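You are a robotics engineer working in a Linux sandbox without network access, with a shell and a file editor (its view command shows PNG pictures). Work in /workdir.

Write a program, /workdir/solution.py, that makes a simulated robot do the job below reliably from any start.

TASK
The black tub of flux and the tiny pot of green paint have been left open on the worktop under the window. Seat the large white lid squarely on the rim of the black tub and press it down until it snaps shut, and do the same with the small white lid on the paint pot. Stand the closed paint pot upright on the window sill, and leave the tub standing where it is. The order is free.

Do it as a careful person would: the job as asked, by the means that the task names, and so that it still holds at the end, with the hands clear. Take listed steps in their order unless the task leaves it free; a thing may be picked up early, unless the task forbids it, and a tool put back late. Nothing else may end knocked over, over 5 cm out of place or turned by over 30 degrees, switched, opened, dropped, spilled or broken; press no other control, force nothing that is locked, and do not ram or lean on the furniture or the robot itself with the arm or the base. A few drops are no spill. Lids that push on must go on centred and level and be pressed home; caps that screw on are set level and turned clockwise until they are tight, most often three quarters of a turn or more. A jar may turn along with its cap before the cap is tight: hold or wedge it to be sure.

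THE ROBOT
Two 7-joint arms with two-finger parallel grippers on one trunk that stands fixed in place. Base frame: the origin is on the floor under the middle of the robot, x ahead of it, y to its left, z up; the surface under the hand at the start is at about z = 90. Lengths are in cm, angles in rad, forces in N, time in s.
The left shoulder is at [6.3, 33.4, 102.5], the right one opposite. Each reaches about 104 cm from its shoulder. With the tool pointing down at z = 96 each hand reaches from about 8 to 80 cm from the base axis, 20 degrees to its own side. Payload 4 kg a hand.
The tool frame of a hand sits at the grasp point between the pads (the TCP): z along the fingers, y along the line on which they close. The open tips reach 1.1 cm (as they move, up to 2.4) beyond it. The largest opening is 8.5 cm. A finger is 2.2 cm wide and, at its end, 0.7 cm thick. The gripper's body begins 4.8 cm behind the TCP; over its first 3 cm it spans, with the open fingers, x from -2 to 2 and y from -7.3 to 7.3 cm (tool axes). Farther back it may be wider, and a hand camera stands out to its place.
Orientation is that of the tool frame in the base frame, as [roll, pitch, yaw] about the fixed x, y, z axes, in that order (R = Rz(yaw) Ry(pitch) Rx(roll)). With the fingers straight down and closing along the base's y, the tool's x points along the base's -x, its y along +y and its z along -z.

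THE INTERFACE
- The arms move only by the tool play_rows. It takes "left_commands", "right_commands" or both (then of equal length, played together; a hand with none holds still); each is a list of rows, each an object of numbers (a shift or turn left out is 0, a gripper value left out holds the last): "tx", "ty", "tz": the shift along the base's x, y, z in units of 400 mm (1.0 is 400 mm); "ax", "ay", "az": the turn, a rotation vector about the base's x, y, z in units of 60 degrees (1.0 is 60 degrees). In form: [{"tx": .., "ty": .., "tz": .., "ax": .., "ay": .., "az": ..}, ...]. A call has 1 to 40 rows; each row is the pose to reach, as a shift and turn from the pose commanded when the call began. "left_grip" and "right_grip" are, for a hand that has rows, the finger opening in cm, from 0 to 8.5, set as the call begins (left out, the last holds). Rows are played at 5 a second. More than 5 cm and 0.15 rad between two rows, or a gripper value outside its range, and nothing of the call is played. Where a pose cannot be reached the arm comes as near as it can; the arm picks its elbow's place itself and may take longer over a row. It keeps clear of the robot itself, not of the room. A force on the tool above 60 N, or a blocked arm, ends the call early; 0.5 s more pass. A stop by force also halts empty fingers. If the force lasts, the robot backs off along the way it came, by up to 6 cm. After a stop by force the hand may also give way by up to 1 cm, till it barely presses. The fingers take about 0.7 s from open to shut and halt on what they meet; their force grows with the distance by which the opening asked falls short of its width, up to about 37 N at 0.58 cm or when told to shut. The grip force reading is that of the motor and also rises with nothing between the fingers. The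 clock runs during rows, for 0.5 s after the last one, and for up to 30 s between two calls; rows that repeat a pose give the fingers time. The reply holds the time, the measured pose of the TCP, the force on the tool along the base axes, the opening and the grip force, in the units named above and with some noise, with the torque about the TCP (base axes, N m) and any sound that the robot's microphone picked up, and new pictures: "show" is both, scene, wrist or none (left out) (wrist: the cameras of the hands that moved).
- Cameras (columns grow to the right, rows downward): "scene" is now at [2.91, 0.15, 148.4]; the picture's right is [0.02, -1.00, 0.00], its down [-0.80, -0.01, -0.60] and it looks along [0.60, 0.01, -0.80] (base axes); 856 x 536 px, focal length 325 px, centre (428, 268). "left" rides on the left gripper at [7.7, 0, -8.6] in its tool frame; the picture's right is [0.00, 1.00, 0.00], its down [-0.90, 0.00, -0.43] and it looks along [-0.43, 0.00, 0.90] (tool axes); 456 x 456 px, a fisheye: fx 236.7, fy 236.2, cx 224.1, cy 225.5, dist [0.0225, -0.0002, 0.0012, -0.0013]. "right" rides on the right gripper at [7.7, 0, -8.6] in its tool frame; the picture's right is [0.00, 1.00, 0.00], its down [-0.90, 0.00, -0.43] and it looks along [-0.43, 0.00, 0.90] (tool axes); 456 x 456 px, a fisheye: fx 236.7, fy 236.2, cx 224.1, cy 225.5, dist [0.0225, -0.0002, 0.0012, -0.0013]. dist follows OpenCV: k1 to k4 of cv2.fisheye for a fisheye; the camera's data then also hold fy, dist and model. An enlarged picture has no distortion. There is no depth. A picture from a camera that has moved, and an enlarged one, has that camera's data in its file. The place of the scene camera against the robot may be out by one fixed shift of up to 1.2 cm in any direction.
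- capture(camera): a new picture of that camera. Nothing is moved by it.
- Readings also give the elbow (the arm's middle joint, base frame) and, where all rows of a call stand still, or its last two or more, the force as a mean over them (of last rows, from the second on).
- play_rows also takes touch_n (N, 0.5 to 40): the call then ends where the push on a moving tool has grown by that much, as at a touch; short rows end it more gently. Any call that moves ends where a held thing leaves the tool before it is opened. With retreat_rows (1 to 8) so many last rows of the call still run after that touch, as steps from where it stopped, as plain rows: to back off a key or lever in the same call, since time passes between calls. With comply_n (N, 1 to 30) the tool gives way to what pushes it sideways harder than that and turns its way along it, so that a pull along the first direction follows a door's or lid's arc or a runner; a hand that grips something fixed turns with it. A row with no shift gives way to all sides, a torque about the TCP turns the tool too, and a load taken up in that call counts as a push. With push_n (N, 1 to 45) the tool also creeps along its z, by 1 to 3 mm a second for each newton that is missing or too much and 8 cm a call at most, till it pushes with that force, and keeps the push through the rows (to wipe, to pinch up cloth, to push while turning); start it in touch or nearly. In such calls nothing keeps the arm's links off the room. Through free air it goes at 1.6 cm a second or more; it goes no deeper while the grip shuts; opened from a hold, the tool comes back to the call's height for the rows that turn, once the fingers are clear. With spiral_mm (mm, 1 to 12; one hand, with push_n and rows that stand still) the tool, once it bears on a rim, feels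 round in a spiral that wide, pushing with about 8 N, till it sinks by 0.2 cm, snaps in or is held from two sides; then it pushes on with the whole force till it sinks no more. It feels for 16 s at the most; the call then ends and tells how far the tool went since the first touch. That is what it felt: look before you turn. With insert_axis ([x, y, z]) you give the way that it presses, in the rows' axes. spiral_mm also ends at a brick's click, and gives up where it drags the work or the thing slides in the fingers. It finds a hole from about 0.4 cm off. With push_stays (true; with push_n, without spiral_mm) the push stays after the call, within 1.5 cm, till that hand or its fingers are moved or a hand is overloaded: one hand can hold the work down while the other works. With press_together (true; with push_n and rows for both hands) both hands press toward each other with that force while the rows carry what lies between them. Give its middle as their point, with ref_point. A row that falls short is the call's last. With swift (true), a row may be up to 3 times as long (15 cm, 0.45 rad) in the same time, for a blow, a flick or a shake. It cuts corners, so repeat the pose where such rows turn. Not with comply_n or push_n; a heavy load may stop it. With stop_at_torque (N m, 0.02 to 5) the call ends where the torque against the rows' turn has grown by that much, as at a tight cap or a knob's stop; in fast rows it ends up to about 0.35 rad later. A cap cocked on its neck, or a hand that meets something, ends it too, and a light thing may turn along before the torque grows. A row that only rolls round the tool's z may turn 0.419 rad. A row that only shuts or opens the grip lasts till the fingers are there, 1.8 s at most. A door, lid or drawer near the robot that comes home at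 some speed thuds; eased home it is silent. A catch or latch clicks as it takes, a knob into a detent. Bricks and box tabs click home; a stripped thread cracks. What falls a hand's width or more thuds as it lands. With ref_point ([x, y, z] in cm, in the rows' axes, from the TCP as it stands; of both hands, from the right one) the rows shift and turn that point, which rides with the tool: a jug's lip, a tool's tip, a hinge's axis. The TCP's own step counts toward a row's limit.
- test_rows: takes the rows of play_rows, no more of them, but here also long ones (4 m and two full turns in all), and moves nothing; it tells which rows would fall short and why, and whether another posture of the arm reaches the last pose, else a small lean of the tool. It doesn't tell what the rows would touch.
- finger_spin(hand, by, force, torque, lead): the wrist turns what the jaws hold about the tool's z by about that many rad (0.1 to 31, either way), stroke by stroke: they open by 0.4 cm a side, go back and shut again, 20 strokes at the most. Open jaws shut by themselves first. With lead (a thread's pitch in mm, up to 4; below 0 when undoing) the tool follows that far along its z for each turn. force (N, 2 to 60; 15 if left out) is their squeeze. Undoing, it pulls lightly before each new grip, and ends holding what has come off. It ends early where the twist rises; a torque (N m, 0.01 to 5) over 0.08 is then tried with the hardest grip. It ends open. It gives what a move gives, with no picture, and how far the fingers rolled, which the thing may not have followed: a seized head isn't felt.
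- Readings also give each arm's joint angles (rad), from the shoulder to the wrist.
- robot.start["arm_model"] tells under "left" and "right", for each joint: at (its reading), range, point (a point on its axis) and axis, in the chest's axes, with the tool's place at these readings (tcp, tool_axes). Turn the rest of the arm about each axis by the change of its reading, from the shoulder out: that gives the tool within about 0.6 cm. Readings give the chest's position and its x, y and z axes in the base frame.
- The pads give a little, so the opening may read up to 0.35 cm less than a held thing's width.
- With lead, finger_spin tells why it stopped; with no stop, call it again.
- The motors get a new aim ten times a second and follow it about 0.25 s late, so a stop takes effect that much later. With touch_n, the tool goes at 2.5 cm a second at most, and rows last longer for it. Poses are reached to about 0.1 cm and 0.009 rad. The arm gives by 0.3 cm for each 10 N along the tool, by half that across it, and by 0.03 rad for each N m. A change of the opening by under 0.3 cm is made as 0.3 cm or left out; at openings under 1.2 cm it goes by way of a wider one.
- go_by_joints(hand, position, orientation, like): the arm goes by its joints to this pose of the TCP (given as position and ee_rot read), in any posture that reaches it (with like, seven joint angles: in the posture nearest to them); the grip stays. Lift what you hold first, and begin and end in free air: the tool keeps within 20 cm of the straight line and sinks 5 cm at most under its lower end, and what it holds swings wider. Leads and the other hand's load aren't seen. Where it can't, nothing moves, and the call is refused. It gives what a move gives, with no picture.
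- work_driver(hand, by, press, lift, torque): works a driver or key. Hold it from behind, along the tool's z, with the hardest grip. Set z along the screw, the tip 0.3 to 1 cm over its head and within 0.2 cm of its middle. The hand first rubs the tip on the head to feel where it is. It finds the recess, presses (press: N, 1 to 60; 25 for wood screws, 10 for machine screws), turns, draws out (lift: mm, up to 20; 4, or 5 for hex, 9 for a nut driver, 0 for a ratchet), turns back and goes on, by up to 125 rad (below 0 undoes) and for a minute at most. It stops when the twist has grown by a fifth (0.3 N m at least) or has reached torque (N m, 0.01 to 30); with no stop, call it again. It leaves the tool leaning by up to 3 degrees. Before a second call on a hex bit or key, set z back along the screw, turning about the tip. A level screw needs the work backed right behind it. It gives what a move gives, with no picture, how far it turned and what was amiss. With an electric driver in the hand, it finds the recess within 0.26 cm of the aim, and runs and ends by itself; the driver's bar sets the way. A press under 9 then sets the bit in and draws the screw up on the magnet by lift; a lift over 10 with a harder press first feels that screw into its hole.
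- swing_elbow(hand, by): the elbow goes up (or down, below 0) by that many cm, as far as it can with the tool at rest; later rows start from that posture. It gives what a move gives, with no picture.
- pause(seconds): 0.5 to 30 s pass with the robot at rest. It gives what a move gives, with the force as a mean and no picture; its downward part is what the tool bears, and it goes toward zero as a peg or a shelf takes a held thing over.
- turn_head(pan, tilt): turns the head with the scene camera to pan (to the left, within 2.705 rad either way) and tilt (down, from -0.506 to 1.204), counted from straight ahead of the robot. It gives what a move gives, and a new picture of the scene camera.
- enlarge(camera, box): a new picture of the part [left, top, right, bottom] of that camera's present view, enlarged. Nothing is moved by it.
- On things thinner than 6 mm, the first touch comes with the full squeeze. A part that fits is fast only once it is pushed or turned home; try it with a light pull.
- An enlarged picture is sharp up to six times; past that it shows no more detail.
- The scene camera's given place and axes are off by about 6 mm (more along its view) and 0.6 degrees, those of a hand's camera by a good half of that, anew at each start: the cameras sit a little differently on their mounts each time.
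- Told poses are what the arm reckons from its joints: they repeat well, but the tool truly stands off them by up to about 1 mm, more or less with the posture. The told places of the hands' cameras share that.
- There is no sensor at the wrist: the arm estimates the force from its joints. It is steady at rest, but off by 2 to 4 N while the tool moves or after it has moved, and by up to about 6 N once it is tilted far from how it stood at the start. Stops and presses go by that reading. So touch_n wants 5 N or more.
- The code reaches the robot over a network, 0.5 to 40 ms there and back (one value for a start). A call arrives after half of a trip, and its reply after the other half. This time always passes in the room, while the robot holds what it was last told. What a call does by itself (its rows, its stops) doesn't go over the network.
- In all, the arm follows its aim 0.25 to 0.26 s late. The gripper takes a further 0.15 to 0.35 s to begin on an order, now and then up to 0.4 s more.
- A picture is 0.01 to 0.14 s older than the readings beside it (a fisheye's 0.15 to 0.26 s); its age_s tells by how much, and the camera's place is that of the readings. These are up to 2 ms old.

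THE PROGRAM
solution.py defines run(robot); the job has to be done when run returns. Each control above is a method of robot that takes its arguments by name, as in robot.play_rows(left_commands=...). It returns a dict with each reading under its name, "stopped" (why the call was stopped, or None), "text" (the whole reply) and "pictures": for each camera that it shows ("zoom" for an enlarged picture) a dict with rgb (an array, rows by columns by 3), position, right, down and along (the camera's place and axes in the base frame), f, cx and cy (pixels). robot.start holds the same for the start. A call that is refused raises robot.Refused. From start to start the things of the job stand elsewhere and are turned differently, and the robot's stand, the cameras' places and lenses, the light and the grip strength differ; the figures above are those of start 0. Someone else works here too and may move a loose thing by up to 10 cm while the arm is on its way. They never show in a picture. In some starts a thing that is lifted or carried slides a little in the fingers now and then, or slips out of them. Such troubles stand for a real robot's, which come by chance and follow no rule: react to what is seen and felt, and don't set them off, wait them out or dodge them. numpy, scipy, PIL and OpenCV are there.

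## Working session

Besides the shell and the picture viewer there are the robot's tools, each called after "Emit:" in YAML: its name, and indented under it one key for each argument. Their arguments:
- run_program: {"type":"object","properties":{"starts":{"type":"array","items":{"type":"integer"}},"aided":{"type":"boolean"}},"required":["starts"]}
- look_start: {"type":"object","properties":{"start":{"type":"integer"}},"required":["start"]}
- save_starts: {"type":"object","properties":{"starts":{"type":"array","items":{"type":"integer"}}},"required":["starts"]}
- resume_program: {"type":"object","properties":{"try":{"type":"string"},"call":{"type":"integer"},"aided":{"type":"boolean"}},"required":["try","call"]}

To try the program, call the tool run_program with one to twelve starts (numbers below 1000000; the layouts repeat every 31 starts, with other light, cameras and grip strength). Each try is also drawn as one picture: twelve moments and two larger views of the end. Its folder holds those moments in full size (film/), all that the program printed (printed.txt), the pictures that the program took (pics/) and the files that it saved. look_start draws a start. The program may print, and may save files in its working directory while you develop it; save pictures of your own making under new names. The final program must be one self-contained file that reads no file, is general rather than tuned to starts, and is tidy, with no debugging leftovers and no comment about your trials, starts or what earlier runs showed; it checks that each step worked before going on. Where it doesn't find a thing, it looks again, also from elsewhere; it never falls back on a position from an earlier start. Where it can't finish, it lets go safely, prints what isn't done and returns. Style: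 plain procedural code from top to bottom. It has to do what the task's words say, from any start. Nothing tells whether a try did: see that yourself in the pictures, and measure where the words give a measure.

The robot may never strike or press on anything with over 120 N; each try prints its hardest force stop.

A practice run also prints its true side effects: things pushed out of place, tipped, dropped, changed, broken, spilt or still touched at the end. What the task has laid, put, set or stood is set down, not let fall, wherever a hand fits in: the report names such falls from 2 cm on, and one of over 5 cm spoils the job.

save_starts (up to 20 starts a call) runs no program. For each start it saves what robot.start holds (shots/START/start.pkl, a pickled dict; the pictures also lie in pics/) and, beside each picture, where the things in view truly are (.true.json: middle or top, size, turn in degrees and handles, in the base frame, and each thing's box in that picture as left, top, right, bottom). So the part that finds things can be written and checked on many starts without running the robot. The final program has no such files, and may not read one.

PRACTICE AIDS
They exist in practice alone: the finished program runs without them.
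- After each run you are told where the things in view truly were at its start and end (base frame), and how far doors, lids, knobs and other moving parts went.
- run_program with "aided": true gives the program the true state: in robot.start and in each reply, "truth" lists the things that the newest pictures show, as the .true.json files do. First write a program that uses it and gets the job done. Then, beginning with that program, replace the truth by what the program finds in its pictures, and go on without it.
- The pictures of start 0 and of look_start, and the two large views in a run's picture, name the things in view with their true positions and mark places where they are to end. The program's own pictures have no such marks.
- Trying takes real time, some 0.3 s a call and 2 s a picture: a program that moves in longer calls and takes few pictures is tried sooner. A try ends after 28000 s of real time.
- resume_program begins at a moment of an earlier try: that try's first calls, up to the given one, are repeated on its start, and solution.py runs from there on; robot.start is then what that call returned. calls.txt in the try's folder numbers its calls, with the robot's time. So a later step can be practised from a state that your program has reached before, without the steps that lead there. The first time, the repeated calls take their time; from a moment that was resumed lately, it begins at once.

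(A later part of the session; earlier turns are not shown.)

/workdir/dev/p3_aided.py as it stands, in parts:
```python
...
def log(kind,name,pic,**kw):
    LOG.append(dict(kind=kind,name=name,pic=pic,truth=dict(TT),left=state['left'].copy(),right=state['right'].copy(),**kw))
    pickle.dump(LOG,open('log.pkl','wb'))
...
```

```bash
cd /workdir; cat dev/p4_task.py; echo ------------; cat dev/p3_aided.py; echo -----------; cat dev/exp.py; echo ------; cat solution.py | tail -80
```

```text
# ---------------------------------------------------------------- the small lid

def lowest_corner(opening):
    """The middle of the finger tips' lower edge, for a hand that leans camera on top."""
    return np.array([-FINGER_HALF_WIDTH, 0.0, tip_reach(opening)])


def small_lid_hold(top, angles):
    """The pose in which the pads hold the small lid by its skirt."""
    ahead = heading(angles[0])
    corner = top - 0.7 * ahead - (HEIGHT["small lid"] - 0.15) * UP
    return pose_with(lowest_corner(2 * RADIUS["small lid"]), corner, angles)


def put_on_small_lid():
    pot = look_at("pot")
    lid = look_at("small lid")
    seat = pot + SEATED_RISE * UP

    def cost_at(top, ignore):
        def cost_of(angles):
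            hold = small_lid_hold(top, angles)
            return awkwardness("right", [hold, shifted(hold, 3 * UP)], 7.6, ignore)
        return cost_of

    both = ("small lid", "pot")
    on_pot = apart(lid, pot) < RADIUS["pot"] + 1
    plans = [(best_lean("right", lid, [tilt], cost_at(lid, both if on_pot else both[:1])),
              best_lean("right", seat, [tilt], cost_at(seat, both))) for tilt in (15, 20, 25, 30, 35, 40)]
    take, put = min(plans, key=lambda plan: plan[0][0] + plan[1][0] + plan[0][2])
    if max(take[0], put[0]) >= 100:
        raise Trouble("there is no room to handle the small lid")

    hold = small_lid_hold(lid, leaning("right", *take[1:]))
    travel("right", shifted(hold, 3 * UP), ignore=both[:1], rest=2, right_grip=7.6)
    if apart(measure("small lid", lid), lid) > 0.4:
        raise Trouble("the small lid has been moved")
    if not move({"right": hold}, step=0.6, touch_n=8):
        slide({"right": 4 * UP})
        raise Trouble("the fingers met something beside the small lid")
    if abs(set_grip("right", 2 * RADIUS["small lid"] - 0.7) - 2 * RADIUS["small lid"]) > 0.45:
        let_go("right", 7.6)
        raise Trouble("the fingers did not close on the small lid")
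    del state["tops"]["small lid"]
    in_hand = rotation(state["right"]).inv().apply(lid - state["right"][:3])
    load = np.r_[in_hand, RADIUS["small lid"]]
    slide({"right": 2.5 * UP}, step=1.0)

    angles = leaning("right", *put[1:])
    beside = seat - 6.5 * heading(put[1]) + 3.0 * UP
    travel("right", pose_with(in_hand, beside, angles), load, step=3.0, rest=2)
    pot = measure("pot", pot)
    state["tops"]["pot"] = pot
    seat = pot + SEATED_RISE * UP
    move({"right": pose_with(in_hand, seat + 1.8 * UP, angles)}, step=2.0, rest=2)
    for _ in range(3):
        lid = measure("small lid", state["right"][:3] + rotation(state["right"]).apply(in_hand), held=True)
        miss = (seat - lid) * [1, 1, 0]
        if np.linalg.norm(miss) < 0.07:
            break
        slide({"right": miss}, rest=2)
    slide({"right": (seat[2] - lid[2] - 0.4) * UP}, step=0.25, touch_n=6)
    state["tops"]["small lid"] = seat
    let_go("right", 7.6)


def let_go(hand, opening):
    """Open the fingers and draw the hand up and back."""
    set_grip(hand, opening)
    slide({hand: 2.5 * UP - 2.5 * rotation(state[hand]).apply(UP)})


# ---------------------------------------------------------------- the large lid

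SPLAY = 6.0
SQUEEZE = 8.0


def pinch_pose(hand, top, azimuth, tilt, gap):
    """The pose in which the flat side of a shut hand stands this far off the large lid's skirt."""
    own = azimuth - SIDE[hand] * SPLAY
    lean = np.radians(tilt)
    corner = np.array([-FINGER_HALF_WIDTH, SIDE[hand] * -0.7, tip_reach(0.0)])
    place = (top + (RADIUS["large lid"] + gap) * heading(own + SIDE[hand] * 90)
             - max(0.7 * np.cos(lean) - 0.4, 0) * heading(own) - (HEIGHT["large lid"] - 0.18) * UP)
    return pose_with(corner, place, leaning(hand, own, tilt, SIDE[hand] * 90))


def plan_pinch(lid, seat):
    """The cost, azimuth and tilt of the best two-handed hold for both ends of the carry."""
    ignore = ("large lid", "tub") if apart(lid, seat) < RADIUS["tub"] else ("large lid",)
    choices = []
    for azimuth in range(-50, 51, 10):
        for tilt in (20, 25, 30, 35, 40, 45, 50):
            cost = 0.4 * abs(azimuth) + tilt - 20
            for hand in SIDE:
                cost += awkwardness(hand, [pinch_pose(hand, lid, azimuth, tilt, 1.2)], 0.0, ignore)
                cost += awkwardness(hand, [pinch_pose(hand, seat + 2.5 * UP, azimuth, tilt, 0.0)], 0.0, ("large lid", "tub"))
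            choices.append((cost, azimuth, tilt))
    return min(choices)


def between_hands():
    return (state["left"][:3] + state["right"][:3]) / 2


def carry(shift, step=2.5, rest=0, **options):
    """Shift both hands while they press toward each other."""
    middle = (between_hands() - state["right"][:3]).tolist()
    return slide({hand: shift for hand in SIDE}, step, rest,
                 push_n=SQUEEZE, press_together=True, ref_point=middle, **options)


def put_on_large_lid():
    tub = look_at("tub")
    lid = look_at("large lid")
    seat = tub + SEATED_RISE * UP
    cost, azimuth, tilt = plan_pinch(lid, seat)
    if cost >= 100:
        raise Trouble("there is no room for both hands at the large lid")

    def poses(top, gap, lift=0.0):
        return {hand: shifted(pinch_pose(hand, top, azimuth, tilt, gap), lift * UP) for hand in SIDE}

    for hand in ("right", "left"):
        if opening_of(hand) > 0.1:
            set_grip(hand, 0.0)
        travel(hand, poses(lid, 2.0, 4.0)[hand])
    peek("hover")
    move(poses(lid, 1.2), step=0.8, touch_n=8)
    move(poses(lid, 0.1), step=0.4)
    carry(np.zeros(3), rest=7)
    peek("pinched")
    touch = poses(lid, 0.0)
    in_hands = lid - (touch["left"][:3] + touch["right"][:3]) / 2
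    across = heading(azimuth + 90)
    in_hands += (lid - between_hands() - in_hands) * (1 - UP) - across * (across @ (lid - between_hands() - in_hands))
    del state["tops"]["large lid"]
    carry(2.0 * UP, step=0.7, rest=1)
    peek("lifted")

    def bring(top, step=2.5, rest=0):
        return carry(top - in_hands - between_hands(), step, rest)

    over = seat + 2.5 * UP
    bring(np.r_[lid[:2], over[2]])
    bring(over, rest=2)
    peek("over")
    bring(seat + 1.3 * UP, 0.6, 2)
    bring(seat + 1.3 * UP, 0.6, 2)
    peek("above")
    bring(seat - 0.1 * UP, 0.25, 2)
    peek("down")
    slide({hand: SIDE[hand] * 2.0 * across for hand in SIDE}, step=0.5)
    state["tops"]["large lid"] = seat
    slide({hand: 3.0 * UP - 3.0 * heading(azimuth) + SIDE[hand] * across for hand in SIDE})
    park("left")


# ---------------------------------------------------------------- pressing a lid home

def press_home(jar):
    lid = LID_OF[jar]
    top = state["tops"][lid]
    edge = lowest_corner(0.0)

    def plan_for(hand):
        def cost_of(angles):
            poses = [pose_with(edge, top + lift * UP, angles) for lift in (0, 2)]
            return awkwardness(hand, poses, 0.0, (jar, lid))
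        return best_lean(hand, top, range(5, 46, 5), cost_of) + (hand,)

    cost, azimuth, tilt, hand = min(plan_for(hand) for hand in (SIDE if jar == "tub" else ["right"]))
    if hand == "left":
        park("right")
    set_grip(hand, 0.0)
    angles = leaning(hand, azimuth, tilt)
    travel(hand, pose_with(edge, top + 1.5 * UP, angles))
    slide({hand: -2.5 * UP}, step=0.3, touch_n=6)
    height = (state[hand][:3] + rotation(state[hand]).apply(edge))[2]
    print("touched", lid, "at", round(height, 2), hand, azimuth, tilt)
    snaps = state["snaps"]
    for force in (10, 13, 16, 19, 22, 25, 28, 32, 36, 40, 45):
        stopped = play({hand: [row(np.zeros(3))] * 6}, push_n=force, insert_axis=[0, 0, -1])["stopped"]
        if stopped or state["snaps"] > snaps:
            break
    print("pressed", lid, force, force_on(hand), stopped, state["snaps"] > snaps)
    slide({hand: (2.0 + force / 10) * UP}, step=0.6)
    if hand == "left":
        park("left")
    return state["snaps"] > snaps


# ---------------------------------------------------------------- the pot onto the sill

def pot_hold(top, angles):
    """The pose in which the pads hold the closed pot round its lid."""
    return np.r_[top - 1.2 * UP, angles]


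def stand_pot_on_sill():
    top = look_at("small lid")
    both = ("small lid", "pot")
    tall = top[2] - WORKTOP_Z

    def cost_at(place, ignore):
        def cost_of(angles):
            hold = pot_hold(place, angles)
            return awkwardness("right", [hold, shifted(hold, 3 * UP)], OPEN, ignore)
        return cost_of

    spot = np.r_[free_spot_on_sill(), SILL_Z + tall]
    plans = [(best_lean("right", top, [tilt], cost_at(top, both)),
              best_lean("right", spot, [tilt], cost_at(spot, both))) for tilt in range(25, 61, 5)]
    take, put = min(plans, key=lambda plan: plan[0][0] + plan[1][0] + plan[0][2])
    if max(take[0], put[0]) >= 100:
        raise Trouble("there is no room to handle the pot")
    hold = pot_hold(top, leaning("right", *take[1:]))
    travel("right", shifted(hold, 4 * UP), ignore=both, rest=2, right_grip=OPEN)
    move({"right": hold}, step=0.8, touch_n=8)
    set_grip("right", 2 * RADIUS["small lid"] - 0.7)
    for name in both:
        del state["tops"][name]
    back = rotation(state["right"]).inv()
    in_hand = back.apply(top - state["right"][:3])
    load = np.r_[back.apply(top - tall / 2 * UP - state["right"][:3]), 3.5]
    slide({"right": 2.0 * UP}, step=1.0, rest=2)
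    measure("small lid", top + 2 * UP, held=True)
    travel("right", pose_with(in_hand, spot + 2.0 * UP, leaning("right", *put[1:])), load, step=3.0, rest=2)
    top = measure("small lid", spot + 2 * UP, held=True)
    slide({"right": (spot[2] - top[2] - 0.6) * UP}, step=0.25, touch_n=6)
    let_go("right", OPEN)
    state["tops"].update({"small lid": spot, "pot": spot - 0.3 * UP})
    look_at("small lid")


def run(robot):
    state.clear()
    state.update(robot=robot, snaps=0, yaw={"left": 180.0, "right": 180.0}, tops={}, sill=np.inf)
    remember(robot.start)
    try:
        survey()
        calibrate()
        put_on_small_lid()
        look_at("small lid")
        press_home("pot")
        stand_pot_on_sill()
        put_on_large_lid()
        look_at("large lid")
        press_home("tub")
        park("right")
    except Trouble as trouble:
        print("Not done:", trouble)
------------
# aided stand-ins that also collect pictures
import pickle
TRUE={'tub':'flux tub','pot':'paint tester pot','large lid':'flux tub lid','small lid':'paint tester pot lid'}
LOG=[]; TT={}
def upd(r):
    for t in r.get('truth') or []: TT[t['name']]=t
def true_top(name):
    upd(state['reply']); t=TT[TRUE[name]]
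    return np.array(t['centre'])+HEIGHT[name]/2*UP
def log(kind,name,pic,**kw):
    LOG.append(dict(kind=kind,name=name,pic=pic,truth=dict(TT),left=state['left'].copy(),right=state['right'].copy(),**kw))
    pickle.dump(LOG,open('log.pkl','wb'))
def project(pic, points):
    d = np.asarray(points, float) - pic["position"]
    x, y, z = d @ pic["right"], d @ pic["down"], d @ pic["along"]
    if pic.get("model") == "fisheye":
        r = np.hypot(x, y) + 1e-9
        a = np.arctan2(r, z)
        scale = a * (1 + sum(k * a ** (2 * i + 2) for i, k in enumerate(pic["dist"]))) / r
    else:
        scale = 1 / np.maximum(z, 1e-3)
    return pic["cx"] + pic["f"] * x * scale, pic["cy"] + pic.get("fy", pic["f"]) * y * scale
def camera_now(hand):
    R=rotation(state[hand]); pic=dict(state['robot'].start['pictures'][hand])
    pic.update(position=state[hand][:3]+R.apply(CAMERA_IN_TOOL),right=R.apply([0,1,0]),down=R.apply([-0.903,0,-0.43]),along=R.apply(CAMERA_VIEW))
    return pic
def measure(name,near,held=False,kind='zoom'):
    cam=camera_now('right')
    ring=near+(RADIUS[name]+1.3)*np.array([heading(a) for a in range(0,360,15)])
    u,v=project(cam,ring)
    half=max(np.ptp(u),np.ptp(v))/2; cu,cv=(u.min()+u.max())/2,(v.min()+v.max())/2
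    box=[int(np.clip(c,0,456)) for c in (cu-half,cv-half,cu+half,cv+half)]
    r=state['robot'].enlarge(camera='right',box=box); upd(r)
    t=np.array(TT[TRUE[name]]['centre'])+HEIGHT[name]/2*UP
    log('held' if held else kind,name,r['pictures']['zoom'],near=near)
    print('measure',name,'held' if held else '',t,'tilt',TT[TRUE[name]]['tilt'],'near',np.round(near,2))
    return t
def view_pose(top,angles,distance):
    return pose_with(CAMERA_IN_TOOL+distance*CAMERA_VIEW,top,angles)
def look_at(name):
    top=true_top(name)
    distance=17.0 if RADIUS[name]<4 else 19.0
    cost,az,tilt=best_lean('right',top,range(25,56,5),lambda a:awkwardness('right',[view_pose(top,a,distance)],OPEN))
    if opening_of('right')<8: set_grip('right',OPEN)
    travel('right',view_pose(top,leaning('right',az,tilt),distance),rest=2,show='wrist'); upd(state['reply'])
    log('wide',name,state['reply']['pictures']['right'])
    top2=true_top(name)
    if apart(top,top2)>1:
        print('MOVED',name,top,top2); return look_at(name)
    state['tops'][name]=measure(name,top2)
    return state['tops'][name]
def survey():
    upd(state['reply'])
    move({h:np.r_[36.0,SIDE[h]*44.0,120.0,180,0,0] for h in SIDE})
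    r=remember(state['robot'].turn_head(pan=0.0,tilt=0.78)); upd(r)
    log('scene',None,r['pictures']['scene'])
    state['sill']=TT['garden window sill']['top'][0]-6
    for n in TRUE: state['tops'][n]=true_top(n)
def calibrate():
    for yaw,tilt,d in ((180,10,24),(100,10,17),(10,10,24)):
        top=true_top('small lid')
        pose=view_pose(top,leaning('right',yaw,tilt),d)
        travel('right',pose,rest=2)
        measure('small lid',top,kind='calib')
def free_spot_on_sill():
    s=TT['garden window sill']['top']; tub=state['tops']['tub']
    ys=[y for y in np.arange(s[1]-22,s[1]+8,2) if np.hypot(y-tub[1],s[0]-1.5-tub[0])>18]
    return np.array([s[0]-1.5,ys[0] if ys else s[1]+8])
def peek(kind):
    upd(state['reply']); t=TT['flux tub lid']
    print(kind,'t',state['reply']['t'],'lid',t['centre'],t['tilt'],t['yaw'],'tub',TT['flux tub']['centre'],'mid',np.round(between_hands(),2),'sep %.2f'%np.linalg.norm(state['left'][:3]-state['right'][:3]),force_on('left'),force_on('right'),state['reply']['stopped'])
    if kind in('lifted','over'):
        for h in SIDE:
            r=state['robot'].enlarge(camera=h,box=[100,200,356,456]); upd(r); log(kind,h,r['pictures']['zoom'])
        r=state['robot'].capture(camera='scene'); upd(r); log(kind,'scene',r['pictures']['scene'])
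_play=play
def play(rows,**o):
    r=_play(rows,**o); upd(r)
    known=('t:','left_','right_','chest','head','left joints','right joints')
    ex=[l for l in r['text'].split('\n') if not l.startswith(known)]
    if ex: print('  t',r['t'],[e[:150] for e in ex])
    return r
_bl=plan_pinch
def plan_pinch(*a):
    p=_bl(*a); print('pinch plan',p); return p
-----------
def begin(robot,yl=180.,yr=0.):
    state.clear()
    state.update(robot=robot, snaps=0, yaw={"left": yl, "right": yr}, tops={}, sill=np.inf)
    remember(robot.start); upd(robot.start)
def rel(name,hand='right'):
    t=TT[TRUE[name]]; r=state['reply']
    print('t',r['t'],'in tool',np.round(rotation(state[hand]).inv().apply(np.array(t['centre'])-state[hand][:3]),2),'at',t['centre'],'tilt',t['tilt'],'w',r[hand+'_gripper_width'],r[hand+'_gripper_force'],np.round(state[hand],1))
------
    return pic
def measure(name,near,held=False,kind='zoom'):
    cam=camera_now('right')
    ring=near+(RADIUS[name]+1.3)*np.array([heading(a) for a in range(0,360,15)])
    u,v=project(cam,ring)
    half=max(np.ptp(u),np.ptp(v))/2; cu,cv=(u.min()+u.max())/2,(v.min()+v.max())/2
    box=[int(np.clip(c,0,456)) for c in (cu-half,cv-half,cu+half,cv+half)]
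    r=state['robot'].enlarge(camera='right',box=box); upd(r)
    t=np.array(TT[TRUE[name]]['centre'])+HEIGHT[name]/2*UP
    log('held' if held else kind,name,r['pictures']['zoom'],near=near)
    print('measure',name,'held' if held else '',t,'tilt',TT[TRUE[name]]['tilt'],'near',np.round(near,2))
    return t
def view_pose(top,angles,distance):
    return pose_with(CAMERA_IN_TOOL+distance*CAMERA_VIEW,top,angles)
def look_at(name):
    top=true_top(name)
    distance=17.0 if RADIUS[name]<4 else 19.0
    cost,az,tilt=best_lean('right',top,range(25,56,5),lambda a:awkwardness('right',[view_pose(top,a,distance)],OPEN))
    if opening_of('right')<8: set_grip('right',OPEN)
    travel('right',view_pose(top,leaning('right',az,tilt),distance),rest=2,show='wrist'); upd(state['reply'])
    log('wide',name,state['reply']['pictures']['right'])
    top2=true_top(name)
    if apart(top,top2)>1:
        print('MOVED',name,top,top2); return look_at(name)
    state['tops'][name]=measure(name,top2)
    return state['tops'][name]
def survey():
    upd(state['reply'])
    move({h:np.r_[36.0,SIDE[h]*44.0,120.0,180,0,0] for h in SIDE})
    r=remember(state['robot'].turn_head(pan=0.0,tilt=0.78)); upd(r)
    log('scene',None,r['pictures']['scene'])
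    state['sill']=TT['garden window sill']['top'][0]-6
    for n in TRUE: state['tops'][n]=true_top(n)
def calibrate():
    for yaw,tilt,d in ((180,10,24),(100,10,17),(10,10,24)):
        top=true_top('small lid')
        pose=view_pose(top,leaning('right',yaw,tilt),d)
        travel('right',pose,rest=2)
        measure('small lid',top,kind='calib')
def free_spot_on_sill():
    s=TT['garden window sill']['top']; tub=state['tops']['tub']
    ys=[y for y in np.arange(s[1]-22,s[1]+8,2) if np.hypot(y-tub[1],s[0]-1.5-tub[0])>18]
    return np.array([s[0]-1.5,ys[0] if ys else s[1]+8])
def peek(kind):
    upd(state['reply']); t=TT['flux tub lid']
    print(kind,'t',state['reply']['t'],'lid',t['centre'],t['tilt'],t['yaw'],'tub',TT['flux tub']['centre'],'mid',np.round(between_hands(),2),'sep %.2f'%np.linalg.norm(state['left'][:3]-state['right'][:3]),force_on('left'),force_on('right'),state['reply']['stopped'])
    if kind in('lifted','over'):
        for h in SIDE:
            r=state['robot'].enlarge(camera=h,box=[100,200,356,456]); upd(r); log(kind,h,r['pictures']['zoom'])
        r=state['robot'].capture(camera='scene'); upd(r); log(kind,'scene',r['pictures']['scene'])
_play=play
def play(rows,**o):
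    r=_play(rows,**o); upd(r)
    known=('t:','left_','right_','chest','head','left joints','right joints')
    ex=[l for l in r['text'].split('\n') if not l.startswith(known)]
    if ex: print('  t',r['t'],[e[:150] for e in ex])
    return r
_bl=plan_pinch
def plan_pinch(*a):
    p=_bl(*a); print('pinch plan',p); return p
def begin(robot,yl=180.,yr=0.):
    state.clear()
    state.update(robot=robot, snaps=0, yaw={"left": yl, "right": yr}, tops={}, sill=np.inf)
    remember(robot.start); upd(robot.start)
def rel(name,hand='right'):
    t=TT[TRUE[name]]; r=state['reply']
    print('t',r['t'],'in tool',np.round(rotation(state[hand]).inv().apply(np.array(t['centre'])-state[hand][:3]),2),'at',t['centre'],'tilt',t['tilt'],'w',r[hand+'_gripper_width'],r[hand+'_gripper_force'],np.round(state[hand],1))
def pk(m=''):
    t=TT['flux tub lid']; u=TT['flux tub']; print(m,'lid-tub',np.round(np.array(t['centre'])-u['centre']-[0,0,5.4],2),'tilt',t['tilt'],'tub',u['centre'],u['tilt'],'rel',np.round(np.array(t['centre'])-between_hands(),2),force_on('left'),force_on('right'))
def run(robot):
    begin(robot,450,-90); upd(robot.capture(camera='right'));upd(robot.capture(camera='scene'))
    c=lambda d,step,rest=0:slide({h:d for h in SIDE},step,rest)
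    for off in ([0.2,0],[0,0.2],[-0.3,0],[0,-0.3],[0.4,0],[0,0.45],[-0.6,0]):
        for k in range(2):
            c(np.array(TT['flux tub']['centre'])+[off[0],off[1],6.9]-np.array(TT['flux tub lid']['centre']),2,2)
        upd(robot.capture(camera='scene'))
        pk('OFF %s'%off)
        c(-1.1*UP,0.25,1); pk('   ')
        c(-0.5*UP,0.25,1); pk('   ')
        c(1.6*UP,0.5)
```

```bash
cd /workdir; ls shots/0 shots/0/pics runs/009_start0 runs/009_start0/pics; cat shots/0/pics/000_scene.true.json | head -120; cat dev/mont.py
```

```text
runs/009_start0:
calls.txt
film
film.png
log.pkl
pics
printed.txt
solution.py

runs/009_start0/pics:
000_left.json
000_left.png
000_right.json
000_right.png
000_scene.json
000_scene.png
003_scene.json
003_scene.png
005_zoom.json
005_zoom.png
008_zoom.json
008_zoom.png
010_zoom.json
010_zoom.png
011_right.json
011_right.png
013_zoom.json
013_zoom.png
014_right.json
014_right.png
015_zoom.json
015_zoom.png
017_zoom.json
017_zoom.png
024_zoom.json
024_zoom.png
026_zoom.json
026_zoom.png
032_right.json
032_right.png
033_zoom.json
033_zoom.png
045_right.json
045_right.png
046_zoom.json
046_zoom.png
052_zoom.json
052_zoom.png
057_zoom.json
057_zoom.png
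062_right.json
062_right.png
063_zoom.json
063_zoom.png
064_right.json
064_right.png
066_zoom.json
066_zoom.png
067_right.json
067_right.png
068_zoom.json
068_zoom.png
081_zoom.json
081_zoom.png
082_zoom.json
082_zoom.png
083_scene.json
083_scene.png
086_zoom.json
086_zoom.png
087_zoom.json
087_zoom.png
088_scene.json
088_scene.png
100_right.json
100_right.png
102_zoom.json
102_zoom.png

shots/0:
pics
start.pkl

shots/0/pics:
000_left.json
000_left.png
000_left.true.json
000_right.json
000_right.png
000_right.true.json
000_scene.json
000_scene.png
000_scene.true.json
{"time_s": 0.0, "things": [{"name": "flux tub", "centre": [41.7, -14.1, 95.6], "size": [10.4, 10.2, 11.2], "yaw": 125.0, "tilt": 0, "foot_top_z": [90.0, 101.2], "box": [469, 242, 528, 313]}, {"name": "paint tester pot", "centre": [66.9, -28.5, 92.6], "size": [5.1, 5.1, 5.2], "yaw": 8.0, "tilt": 0, "foot_top_z": [90.0, 95.2], "box": [524, 192, 551, 221]}, {"name": "garden window sill", "top": [83.0, -7.5, 99.6], "size": [110.0, 12.0], "yaw": -90.0}, {"name": "flux tub lid", "centre": [46.0, 15.0, 90.6], "size": [11.4, 11.1, 1.2], "yaw": -90.0, "tilt": 0, "foot_top_z": [90.0, 91.2], "box": [333, 254, 384, 297]}, {"name": "paint tester pot lid", "centre": [46.0, -32.0, 90.6], "size": [5.8, 5.6, 1.2], "yaw": -90.0, "tilt": 0, "foot_top_z": [90.0, 91.2], "box": [555, 266, 583, 289]}]}import sys
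from PIL import Image, ImageDraw
out=sys.argv[1]; cols=int(sys.argv[2]); w=int(sys.argv[3]); fs=sys.argv[4:]
ims=[Image.open(f).convert('RGB') for f in fs]
ims=[i.resize((w,int(i.height*w/i.width)),Image.LANCZOS) for i in ims]
h=max(i.height for i in ims)
W=Image.new('RGB',(w*cols,h*((len(ims)+cols-1)//cols)))
for k,i in enumerate(ims):
    ImageDraw.Draw(i).text((3,3),'/'.join(fs[k].split('/')[-3:]).replace('/pics','').replace('.png',''),fill=(255,0,0))
    W.paste(i,((k%cols)*w,(k//cols)*h))
W.save(out)
```

```bash
cd /workdir; cat > dev/showlog.py <<'EOF'
import pickle,sys,numpy as np,cv2
from PIL import Image
out=sys.argv[1]; kinds=sys.argv[2].split(','); W=int(sys.argv[3]); cols=int(sys.argv[4])
ims=[]
for d in sys.argv[5:]:
    for e in pickle.load(open(d+'/log.pkl','rb')):
        if e['kind'] in kinds or kinds==['all']:
            im=np.ascontiguousarray(e['pic']['rgb']).astype(np.uint8)
            h=int(im.shape[0]*W/im.shape[1]); im=cv2.resize(im,(W,h),interpolation=cv2.INTER_AREA)
            cv2.putText(im,'%s %s %s'%(d.split('start')[-1],e['kind'],e['name']),(3,14),0,0.45,(255,0,0),1)
            ims.append(im)
H=max(i.shape[0] for i in ims); rows=(len(ims)+cols-1)//cols
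M=np.zeros((rows*H,cols*W,3),np.uint8)
for i,im in enumerate(ims): M[i//cols*H:i//cols*H+im.shape[0],i%cols*W:i%cols*W+W]=im
Image.fromarray(M).save(out); print(M.shape,len(ims))
EOF
python3 dev/showlog.py pics/a.png scene 856 2 runs/009_start0 runs/009_start1 runs/009_start8 runs/009_start17; python3 dev/showlog.py pics/b.png calib,wide,zoom,held 228 7 runs/009_start0 runs/009_start8
```

```text
(1072, 1712, 3) 4
(912, 1596, 3) 27
```

View /workdir/pics/a.png

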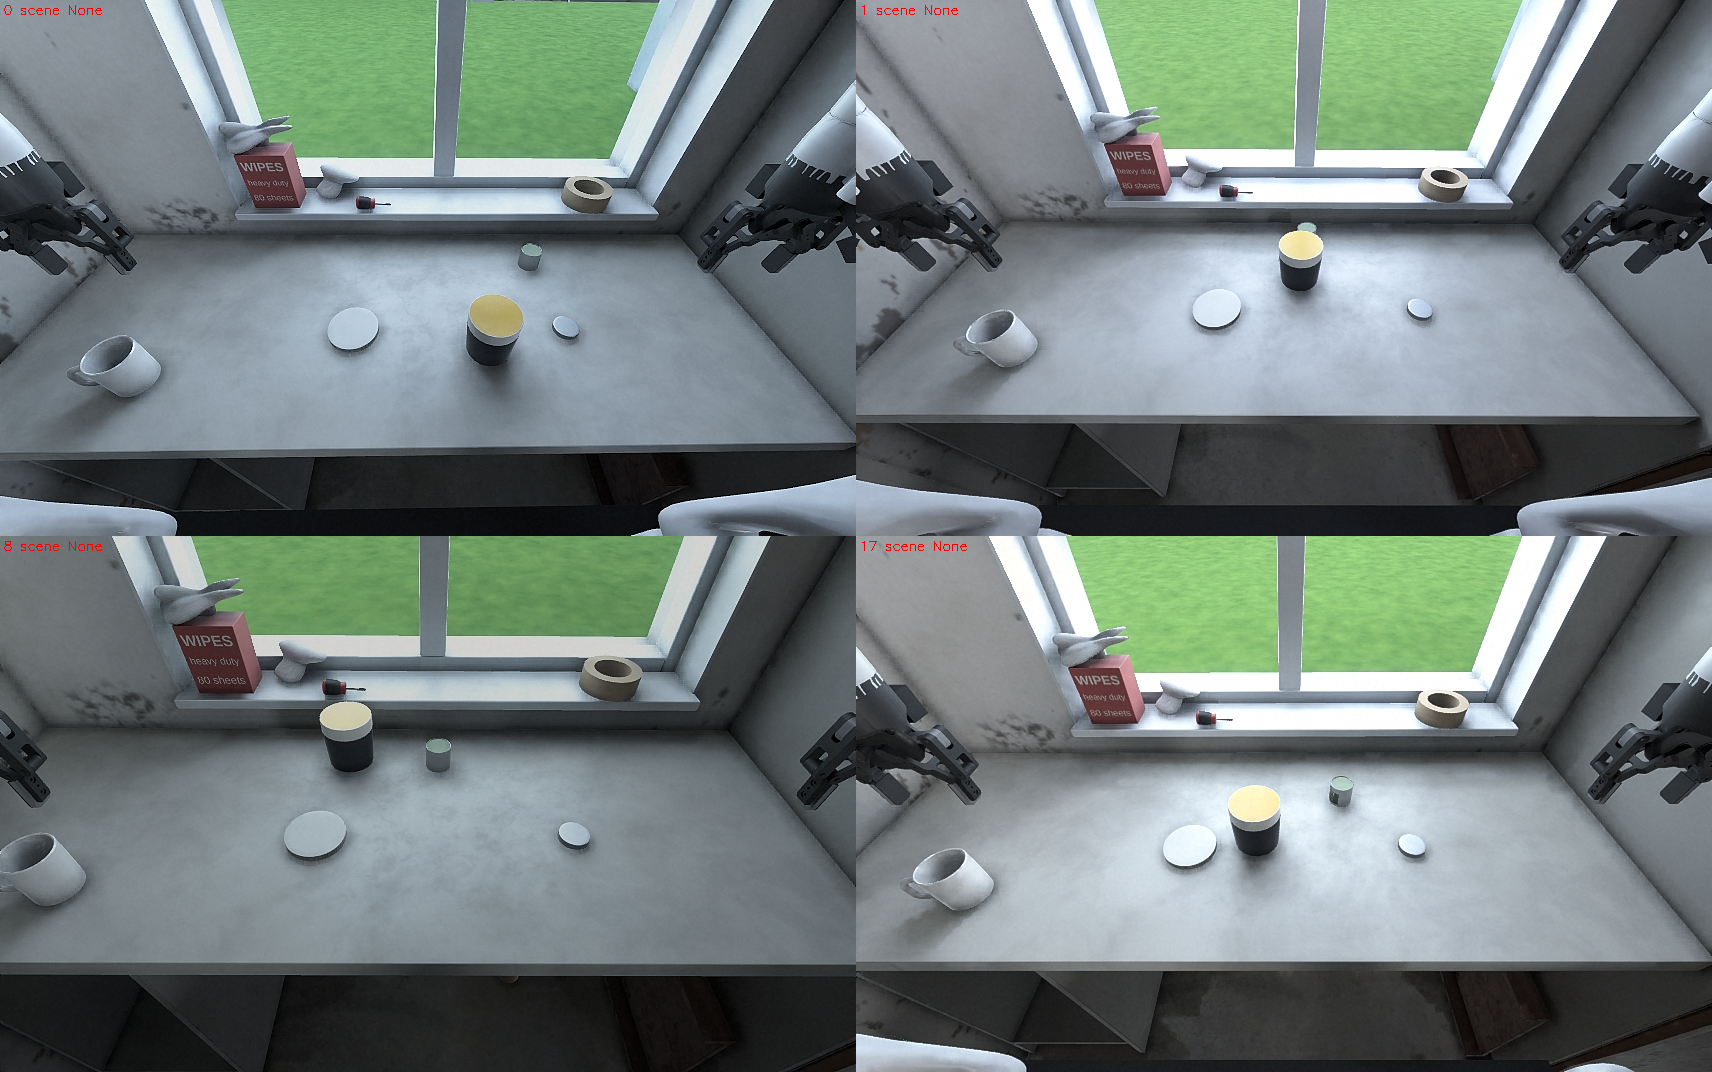

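View /workdir/pics/b.png

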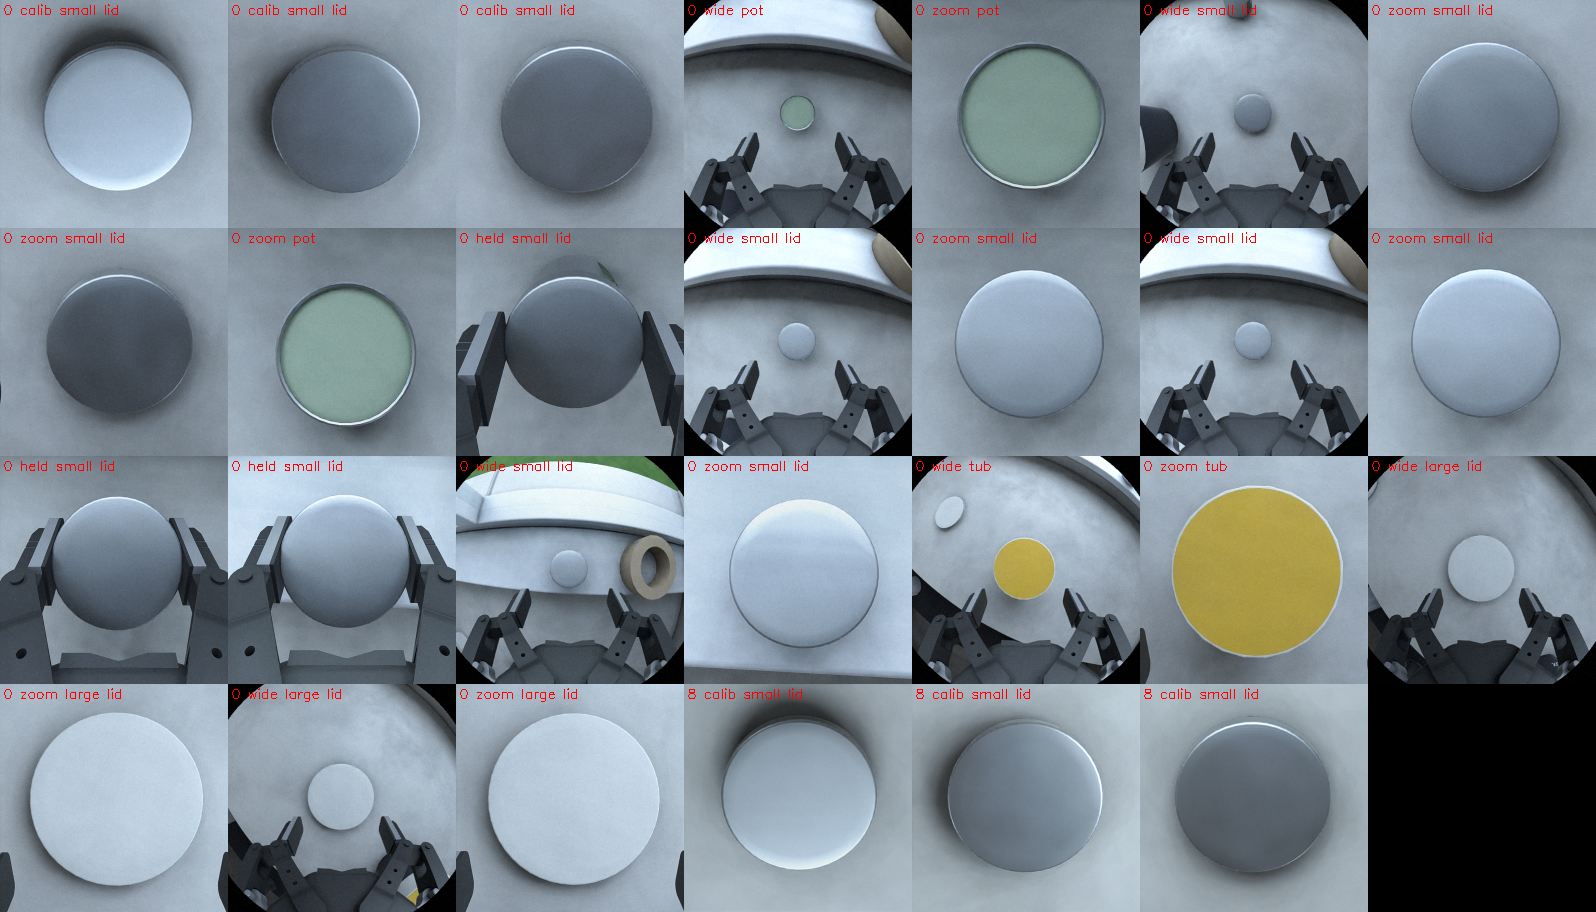

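```bash
cd /workdir; python3 dev/showlog.py pics/a.png lifted,over 456 3 runs/009_start0; cat runs/009_start0/printed.txt | cut -c1-220; python3 - <<'EOF'
import pickle
L=pickle.load(open('/workdir/runs/009_start0/log.pkl','rb'))
for e in L[:6]:
    print(e['kind'],{k:(v if k!='rgb' else (v.shape,v.dtype)) for k,v in e['pic'].items()})
print(L[3]['truth'])
EOF
```

```text
(912, 1368, 3) 6
measure small lid  [ 46.  -32.   91.2] tilt 0 near [ 46.  -32.   91.2]
measure small lid  [ 46.  -32.   91.2] tilt 0 near [ 46.  -32.   91.2]
measure small lid  [ 46.  -32.   91.2] tilt 0 near [ 46.  -32.   91.2]
measure pot  [ 66.9 -28.5  95.2] tilt 0 near [ 66.9 -28.5  95.2]
measure small lid  [ 46.  -32.   91.2] tilt 0 near [ 46.  -32.   91.2]
measure small lid  [ 46.  -32.   91.2] tilt 0 near [ 46.  -32.   91.2]
measure pot  [ 66.9 -28.5  95.2] tilt 0 near [ 66.9 -28.5  95.2]
measure small lid held [ 66.9 -28.5  97.4] tilt 0 near [ 66.89 -28.48  97.41]
measure small lid  [ 66.9 -28.5  95.6] tilt 0 near [ 66.9 -28.5  95.6]
  t 43.8 ["stopped in row 8 (right hand): the force on the tool changed by as much as was asked; the commanded pose now lies on the row's line, as far along as t"]
touched small lid at 95.63 right 4.622769958300641 5
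  t 48.9 ['heard: snap']
pressed small lid 16 [-3.8 -0.5 15.7] None True
measure small lid  [ 66.9 -28.5  95.5] tilt 0 near [ 66.9 -28.5  95.5]
measure small lid held [ 66.9 -28.4  97.4] tilt 0 near [ 66.9 -28.5  97.5]
measure small lid held [ 81.5 -29.5 107. ] tilt 0 near [ 81.5 -29.5 107.1]
  t 68.9 ["stopped in row 11 (right hand): the force on the tool changed by as much as was asked; the commanded pose now lies on the row's line, as far along as "]
measure small lid  [ 81.6 -29.4 105.1] tilt 0 near [ 81.6 -29.4 105.1]
measure tub  [ 41.7 -14.1 101.2] tilt 0 near [ 41.7 -14.1 101.2]
measure large lid  [46.  15.  91.2] tilt 0 near [46.  15.  91.2]
pinch plan (0.0, 0, 20)
hover t 96.4 lid [46.0, 15.0, 90.6] 0 -90.0 tub [41.7, -14.1, 95.6] mid [46.5  14.99 96.75] sep 17.40 [ 0.  -1.3 -0.7] [ 1.6  0.4 -3.1] None
pinched t 102.0 lid [46.1, 14.9, 90.6] 0 -89.0 tub [41.7, -14.1, 95.6] mid [46.46 14.93 92.68] sep 13.29 [0.2 8.4 1.8] [-0.1 -8.2 -0.9] None
lifted t 103.4 lid [46.1, 14.9, 92.5] 0 -89.0 tub [41.7, -14.1, 95.6] mid [46.43 14.9  94.62] sep 13.29 [ 0.2  7.6 -0.6] [ 2.5 -9.3 -2.4] None
  t 108.4 ['heard: thud']
over t 108.4 lid [43.6, 4.7, 90.6] 0 -91.0 tub [41.7, -14.1, 95.6] mid [ 42.14 -14.16 105.62] sep 10.03 [-1.6  6.3  0.7] [ 2.  -4.9 -2.1] None
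above t 111.2 lid [43.6, 4.7, 90.6] 0 -91.0 tub [41.7, -14.1, 95.6] mid [ 42.16 -14.11 104.4 ] sep 9.93 [-0.5  8.2  0.8] [ 1.8 -8.9 -0.2] None
down t 113.3 lid [43.6, 4.7, 90.6] 0 -91.0 tub [41.7, -14.1, 95.6] mid [ 42.14 -14.12 103.54] sep 9.95 [-2.9  7.6  8.4] [-1.2 -8.4 12.2] None
measure large lid  [43.6  4.7 91.2] tilt 0 near [43.6  4.7 91.2]
  t 140.6 ["stopped in row 8 (left hand): the force on the tool changed by as much as was asked; the commanded pose now lies on the row's line, as far along as th"]
touched large lid at 91.17 left -37.57601472337245 5
pressed large lid 45 [-4.1  5.1 44.9] None False
scene {'position': array([ 3.8100e+00, -1.0000e-02,  1.4966e+02]), 'right': array([-0.001, -1.   ,  0.   ]), 'down': array([-7.047e-01,  7.000e-04, -7.096e-01]), 'along': array([ 7.096e-01, -7.000e-04, -7.047e-01]), 'f': 324.9, 'cx': 428.0, 'cy': 268.0, 'age_s': 0.028, 'rgb': ((536, 856, 3), dtype('uint8'))}
calib {'position': array([ 39.63, -31.96, 114.31]), 'right': array([0.0021, 1.    , 0.0013]), 'down': array([ 0.9629, -0.0023,  0.2695]), 'along': array([ 2.695e-01,  8.000e-04, -9.630e-01]), 'f': 1308.5, 'cx': 236.9, 'cy': 242.1, 'age_s': 0.246, 'rgb': ((456, 456, 3), dtype('uint8'))}
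calib {'position': array([ 45.25, -27.72, 107.68]), 'right': array([0.9839, 0.1787, 0.0022]), 'down': array([ 0.1718, -0.949 ,  0.2644]), 'along': array([ 0.0493, -0.2598, -0.9645]), 'f': 927.5, 'cx': 232.5, 'cy': 248.9, 'age_s': 0.247, 'rgb': ((456, 456, 3), dtype('uint8'))}
calib {'position': array([ 52.27, -30.93, 114.32]), 'right': array([ 0.1746, -0.9846, -0.0016]), 'down': array([-0.9485, -0.1686,  0.2682]), 'along': array([-0.2644, -0.0453, -0.9633]), 'f': 1322.8, 'cx': 228.5, 'cy': 242.3, 'age_s': 0.247, 'rgb': ((456, 456, 3), dtype('uint8'))}
wide {'position': array([ 67.03, -28.57, 112.16]), 'right': array([ 0.084 , -0.9964, -0.0043]), 'down': array([-0.9964, -0.084 ,  0.0076]), 'along': array([-0.008 ,  0.0037, -1.    ]), 'f': 236.7, 'cx': 224.1, 'cy': 225.5, 'fy': 236.2, 'dist': array([ 0.0225, -0.0002,  0.0012, -0.0013]), 'model': 'fisheye', 'age_s': 0.239, 'rgb': ((456, 456, 3), dtype('uint8'))}
zoom {'position': array([ 67.03, -28.57, 112.16]), 'right': array([ 0.084 , -0.9964, -0.0043]), 'down': array([-0.9964, -0.084 ,  0.0075]), 'along': array([-0.0078,  0.0037, -1.    ]), 'f': 984.4, 'cx': 226.2, 'cy': 229.9, 'age_s': 0.246, 'rgb': ((456, 456, 3), dtype('uint8'))}
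{'flux tub': {'name': 'flux tub', 'centre': [41.7, -14.1, 95.6], 'size': [10.4, 10.2, 11.2], 'yaw': 125.0, 'tilt': 0, 'foot_top_z': [90.0, 101.2]}, 'paint tester pot': {'name': 'paint tester pot', 'centre': [66.9, -28.5, 92.6], 'size': [5.1, 5.1, 5.2], 'yaw': 8.0, 'tilt': 0, 'foot_top_z': [90.0, 95.2]}, 'garden window sill': {'name': 'garden window sill', 'top': [83.0, -7.5, 99.6], 'size': [110.0, 12.0], 'yaw': -90.0}, 'flux tub lid': {'name': 'flux tub lid', 'centre': [46.0, 15.0, 90.6], 'size': [11.4, 11.1, 1.2], 'yaw': -90.0, 'tilt': 0, 'foot_top_z': [90.0, 91.2]}, 'paint tester pot lid': {'name': 'paint tester pot lid', 'centre': [46.0, -32.0, 90.6], 'size': [5.8, 5.6, 1.2], 'yaw': -90.0, 'tilt': 0, 'foot_top_z': [90.0, 91.2]}, 'mug': {'name': 'mug', 'centre': [34.4, 56.7, 94.5], 'size': [11.7, 7.8, 9.0], 'yaw': 110.0, 'tilt': 0, 'foot_top_z': [90.0, 99.0], 'handles': [[32.6, 61.6, 95.1]]}, 'masking tape': {'name': 'masking tape', 'centre': [82.8, -46.0, 101.9], 'size': [12.4, 12.1, 4.5], 'yaw': -90.0, 'tilt': 0, 'foot_top_z': [99.6, 104.1]}}
```

View /workdir/pics/a.png

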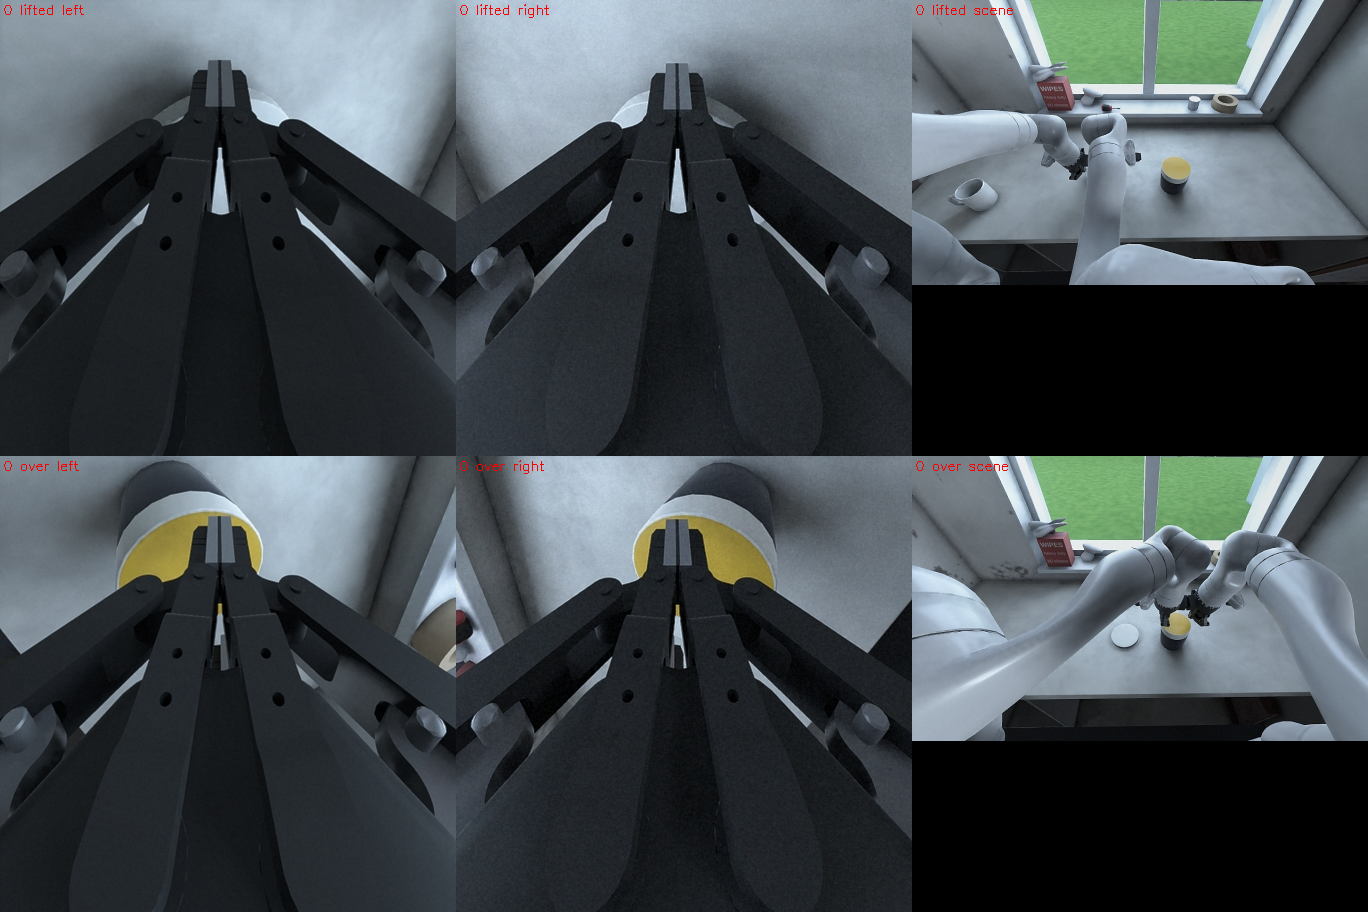

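```bash
cd /workdir; cat > dev/v_test1.py <<'EOF'
import pickle,json,sys,glob,numpy as np,cv2
exec(open('dev/p1_head.py').read()); exec(open('dev/p2_motion.py').read())
def project(pic, points):
    d = np.asarray(points, float) - pic["position"]
    x, y, z = d @ pic["right"], d @ pic["down"], d @ pic["along"]
    if pic.get("model") == "fisheye":
        r = np.hypot(x, y) + 1e-9
        a = np.arctan2(r, z)
        scale = a * (1 + sum(k * a ** (2 * i + 2) for i, k in enumerate(pic["dist"]))) / r
    else:
        scale = 1 / np.maximum(z, 1e-3)
    return pic["cx"] + pic["f"] * x * scale, pic["cy"] + pic.get("fy", pic["f"]) * y * scale
def shades(pic,points):
    u,v=project(pic,points)
    return np.log(cv2.remap(pic['rgb'].astype(np.float32),u.astype(np.float32),v.astype(np.float32),cv2.INTER_LINEAR,borderMode=cv2.BORDER_REPLICATE)+10)
def grid(x0,x1,y0,y1,z,cell):
    x,y=np.mgrid[x0:x1:cell,y0:y1:cell]; return np.dstack([x,y,np.full_like(x,z)])
ims=[]
import matplotlib; matplotlib.use('Agg'); import matplotlib.pyplot as plt
fig,ax=plt.subplots(8,4,figsize=(16,14)); ax=ax.ravel()
for s in range(31):
    st=pickle.load(open(f'shots/{s}/start.pkl','rb')); pic=st['pictures']['scene']
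    T={t['name']:t for t in json.load(open(f'shots/{s}/pics/000_scene.true.json'))['things']}
    e=T['garden window sill']['top'][0]-6 if 'garden window sill' in T else np.nan
    g=grid(55,110,-25,25,99.6,0.2); L=shades(pic,g).mean(-1)
    p=np.median(L,axis=1); ax[s].plot(g[:,0,0]-e,p); ax[s].set_title(str(s),fontsize=8); ax[s].axvline(0,c='r',lw=.5); ax[s].set_xlim(-20,22)
    print(s,np.round(st['left_position'],1),np.round(st['right_position'],1),np.round(st['left_ee_rot'],2),np.round(st['right_ee_rot'],2))
plt.tight_layout(); plt.savefig('pics/a.png',dpi=90)
print(st.keys()); 
for h in ('left','right'):
    m=st['arm_model'][h]; print(h,[j['range'] for j in m['joints']] if 'joints' in m else m)
EOF
python3 dev/v_test1.py
```

```text
Traceback (most recent call last):
  File "/workdir/dev/v_test1.py", line 19, in <module>
    import matplotlib; matplotlib.use('Agg'); import matplotlib.pyplot as plt
    ^^^^^^^^^^^^^^^^^
ModuleNotFoundError: No module named 'matplotlib'
```

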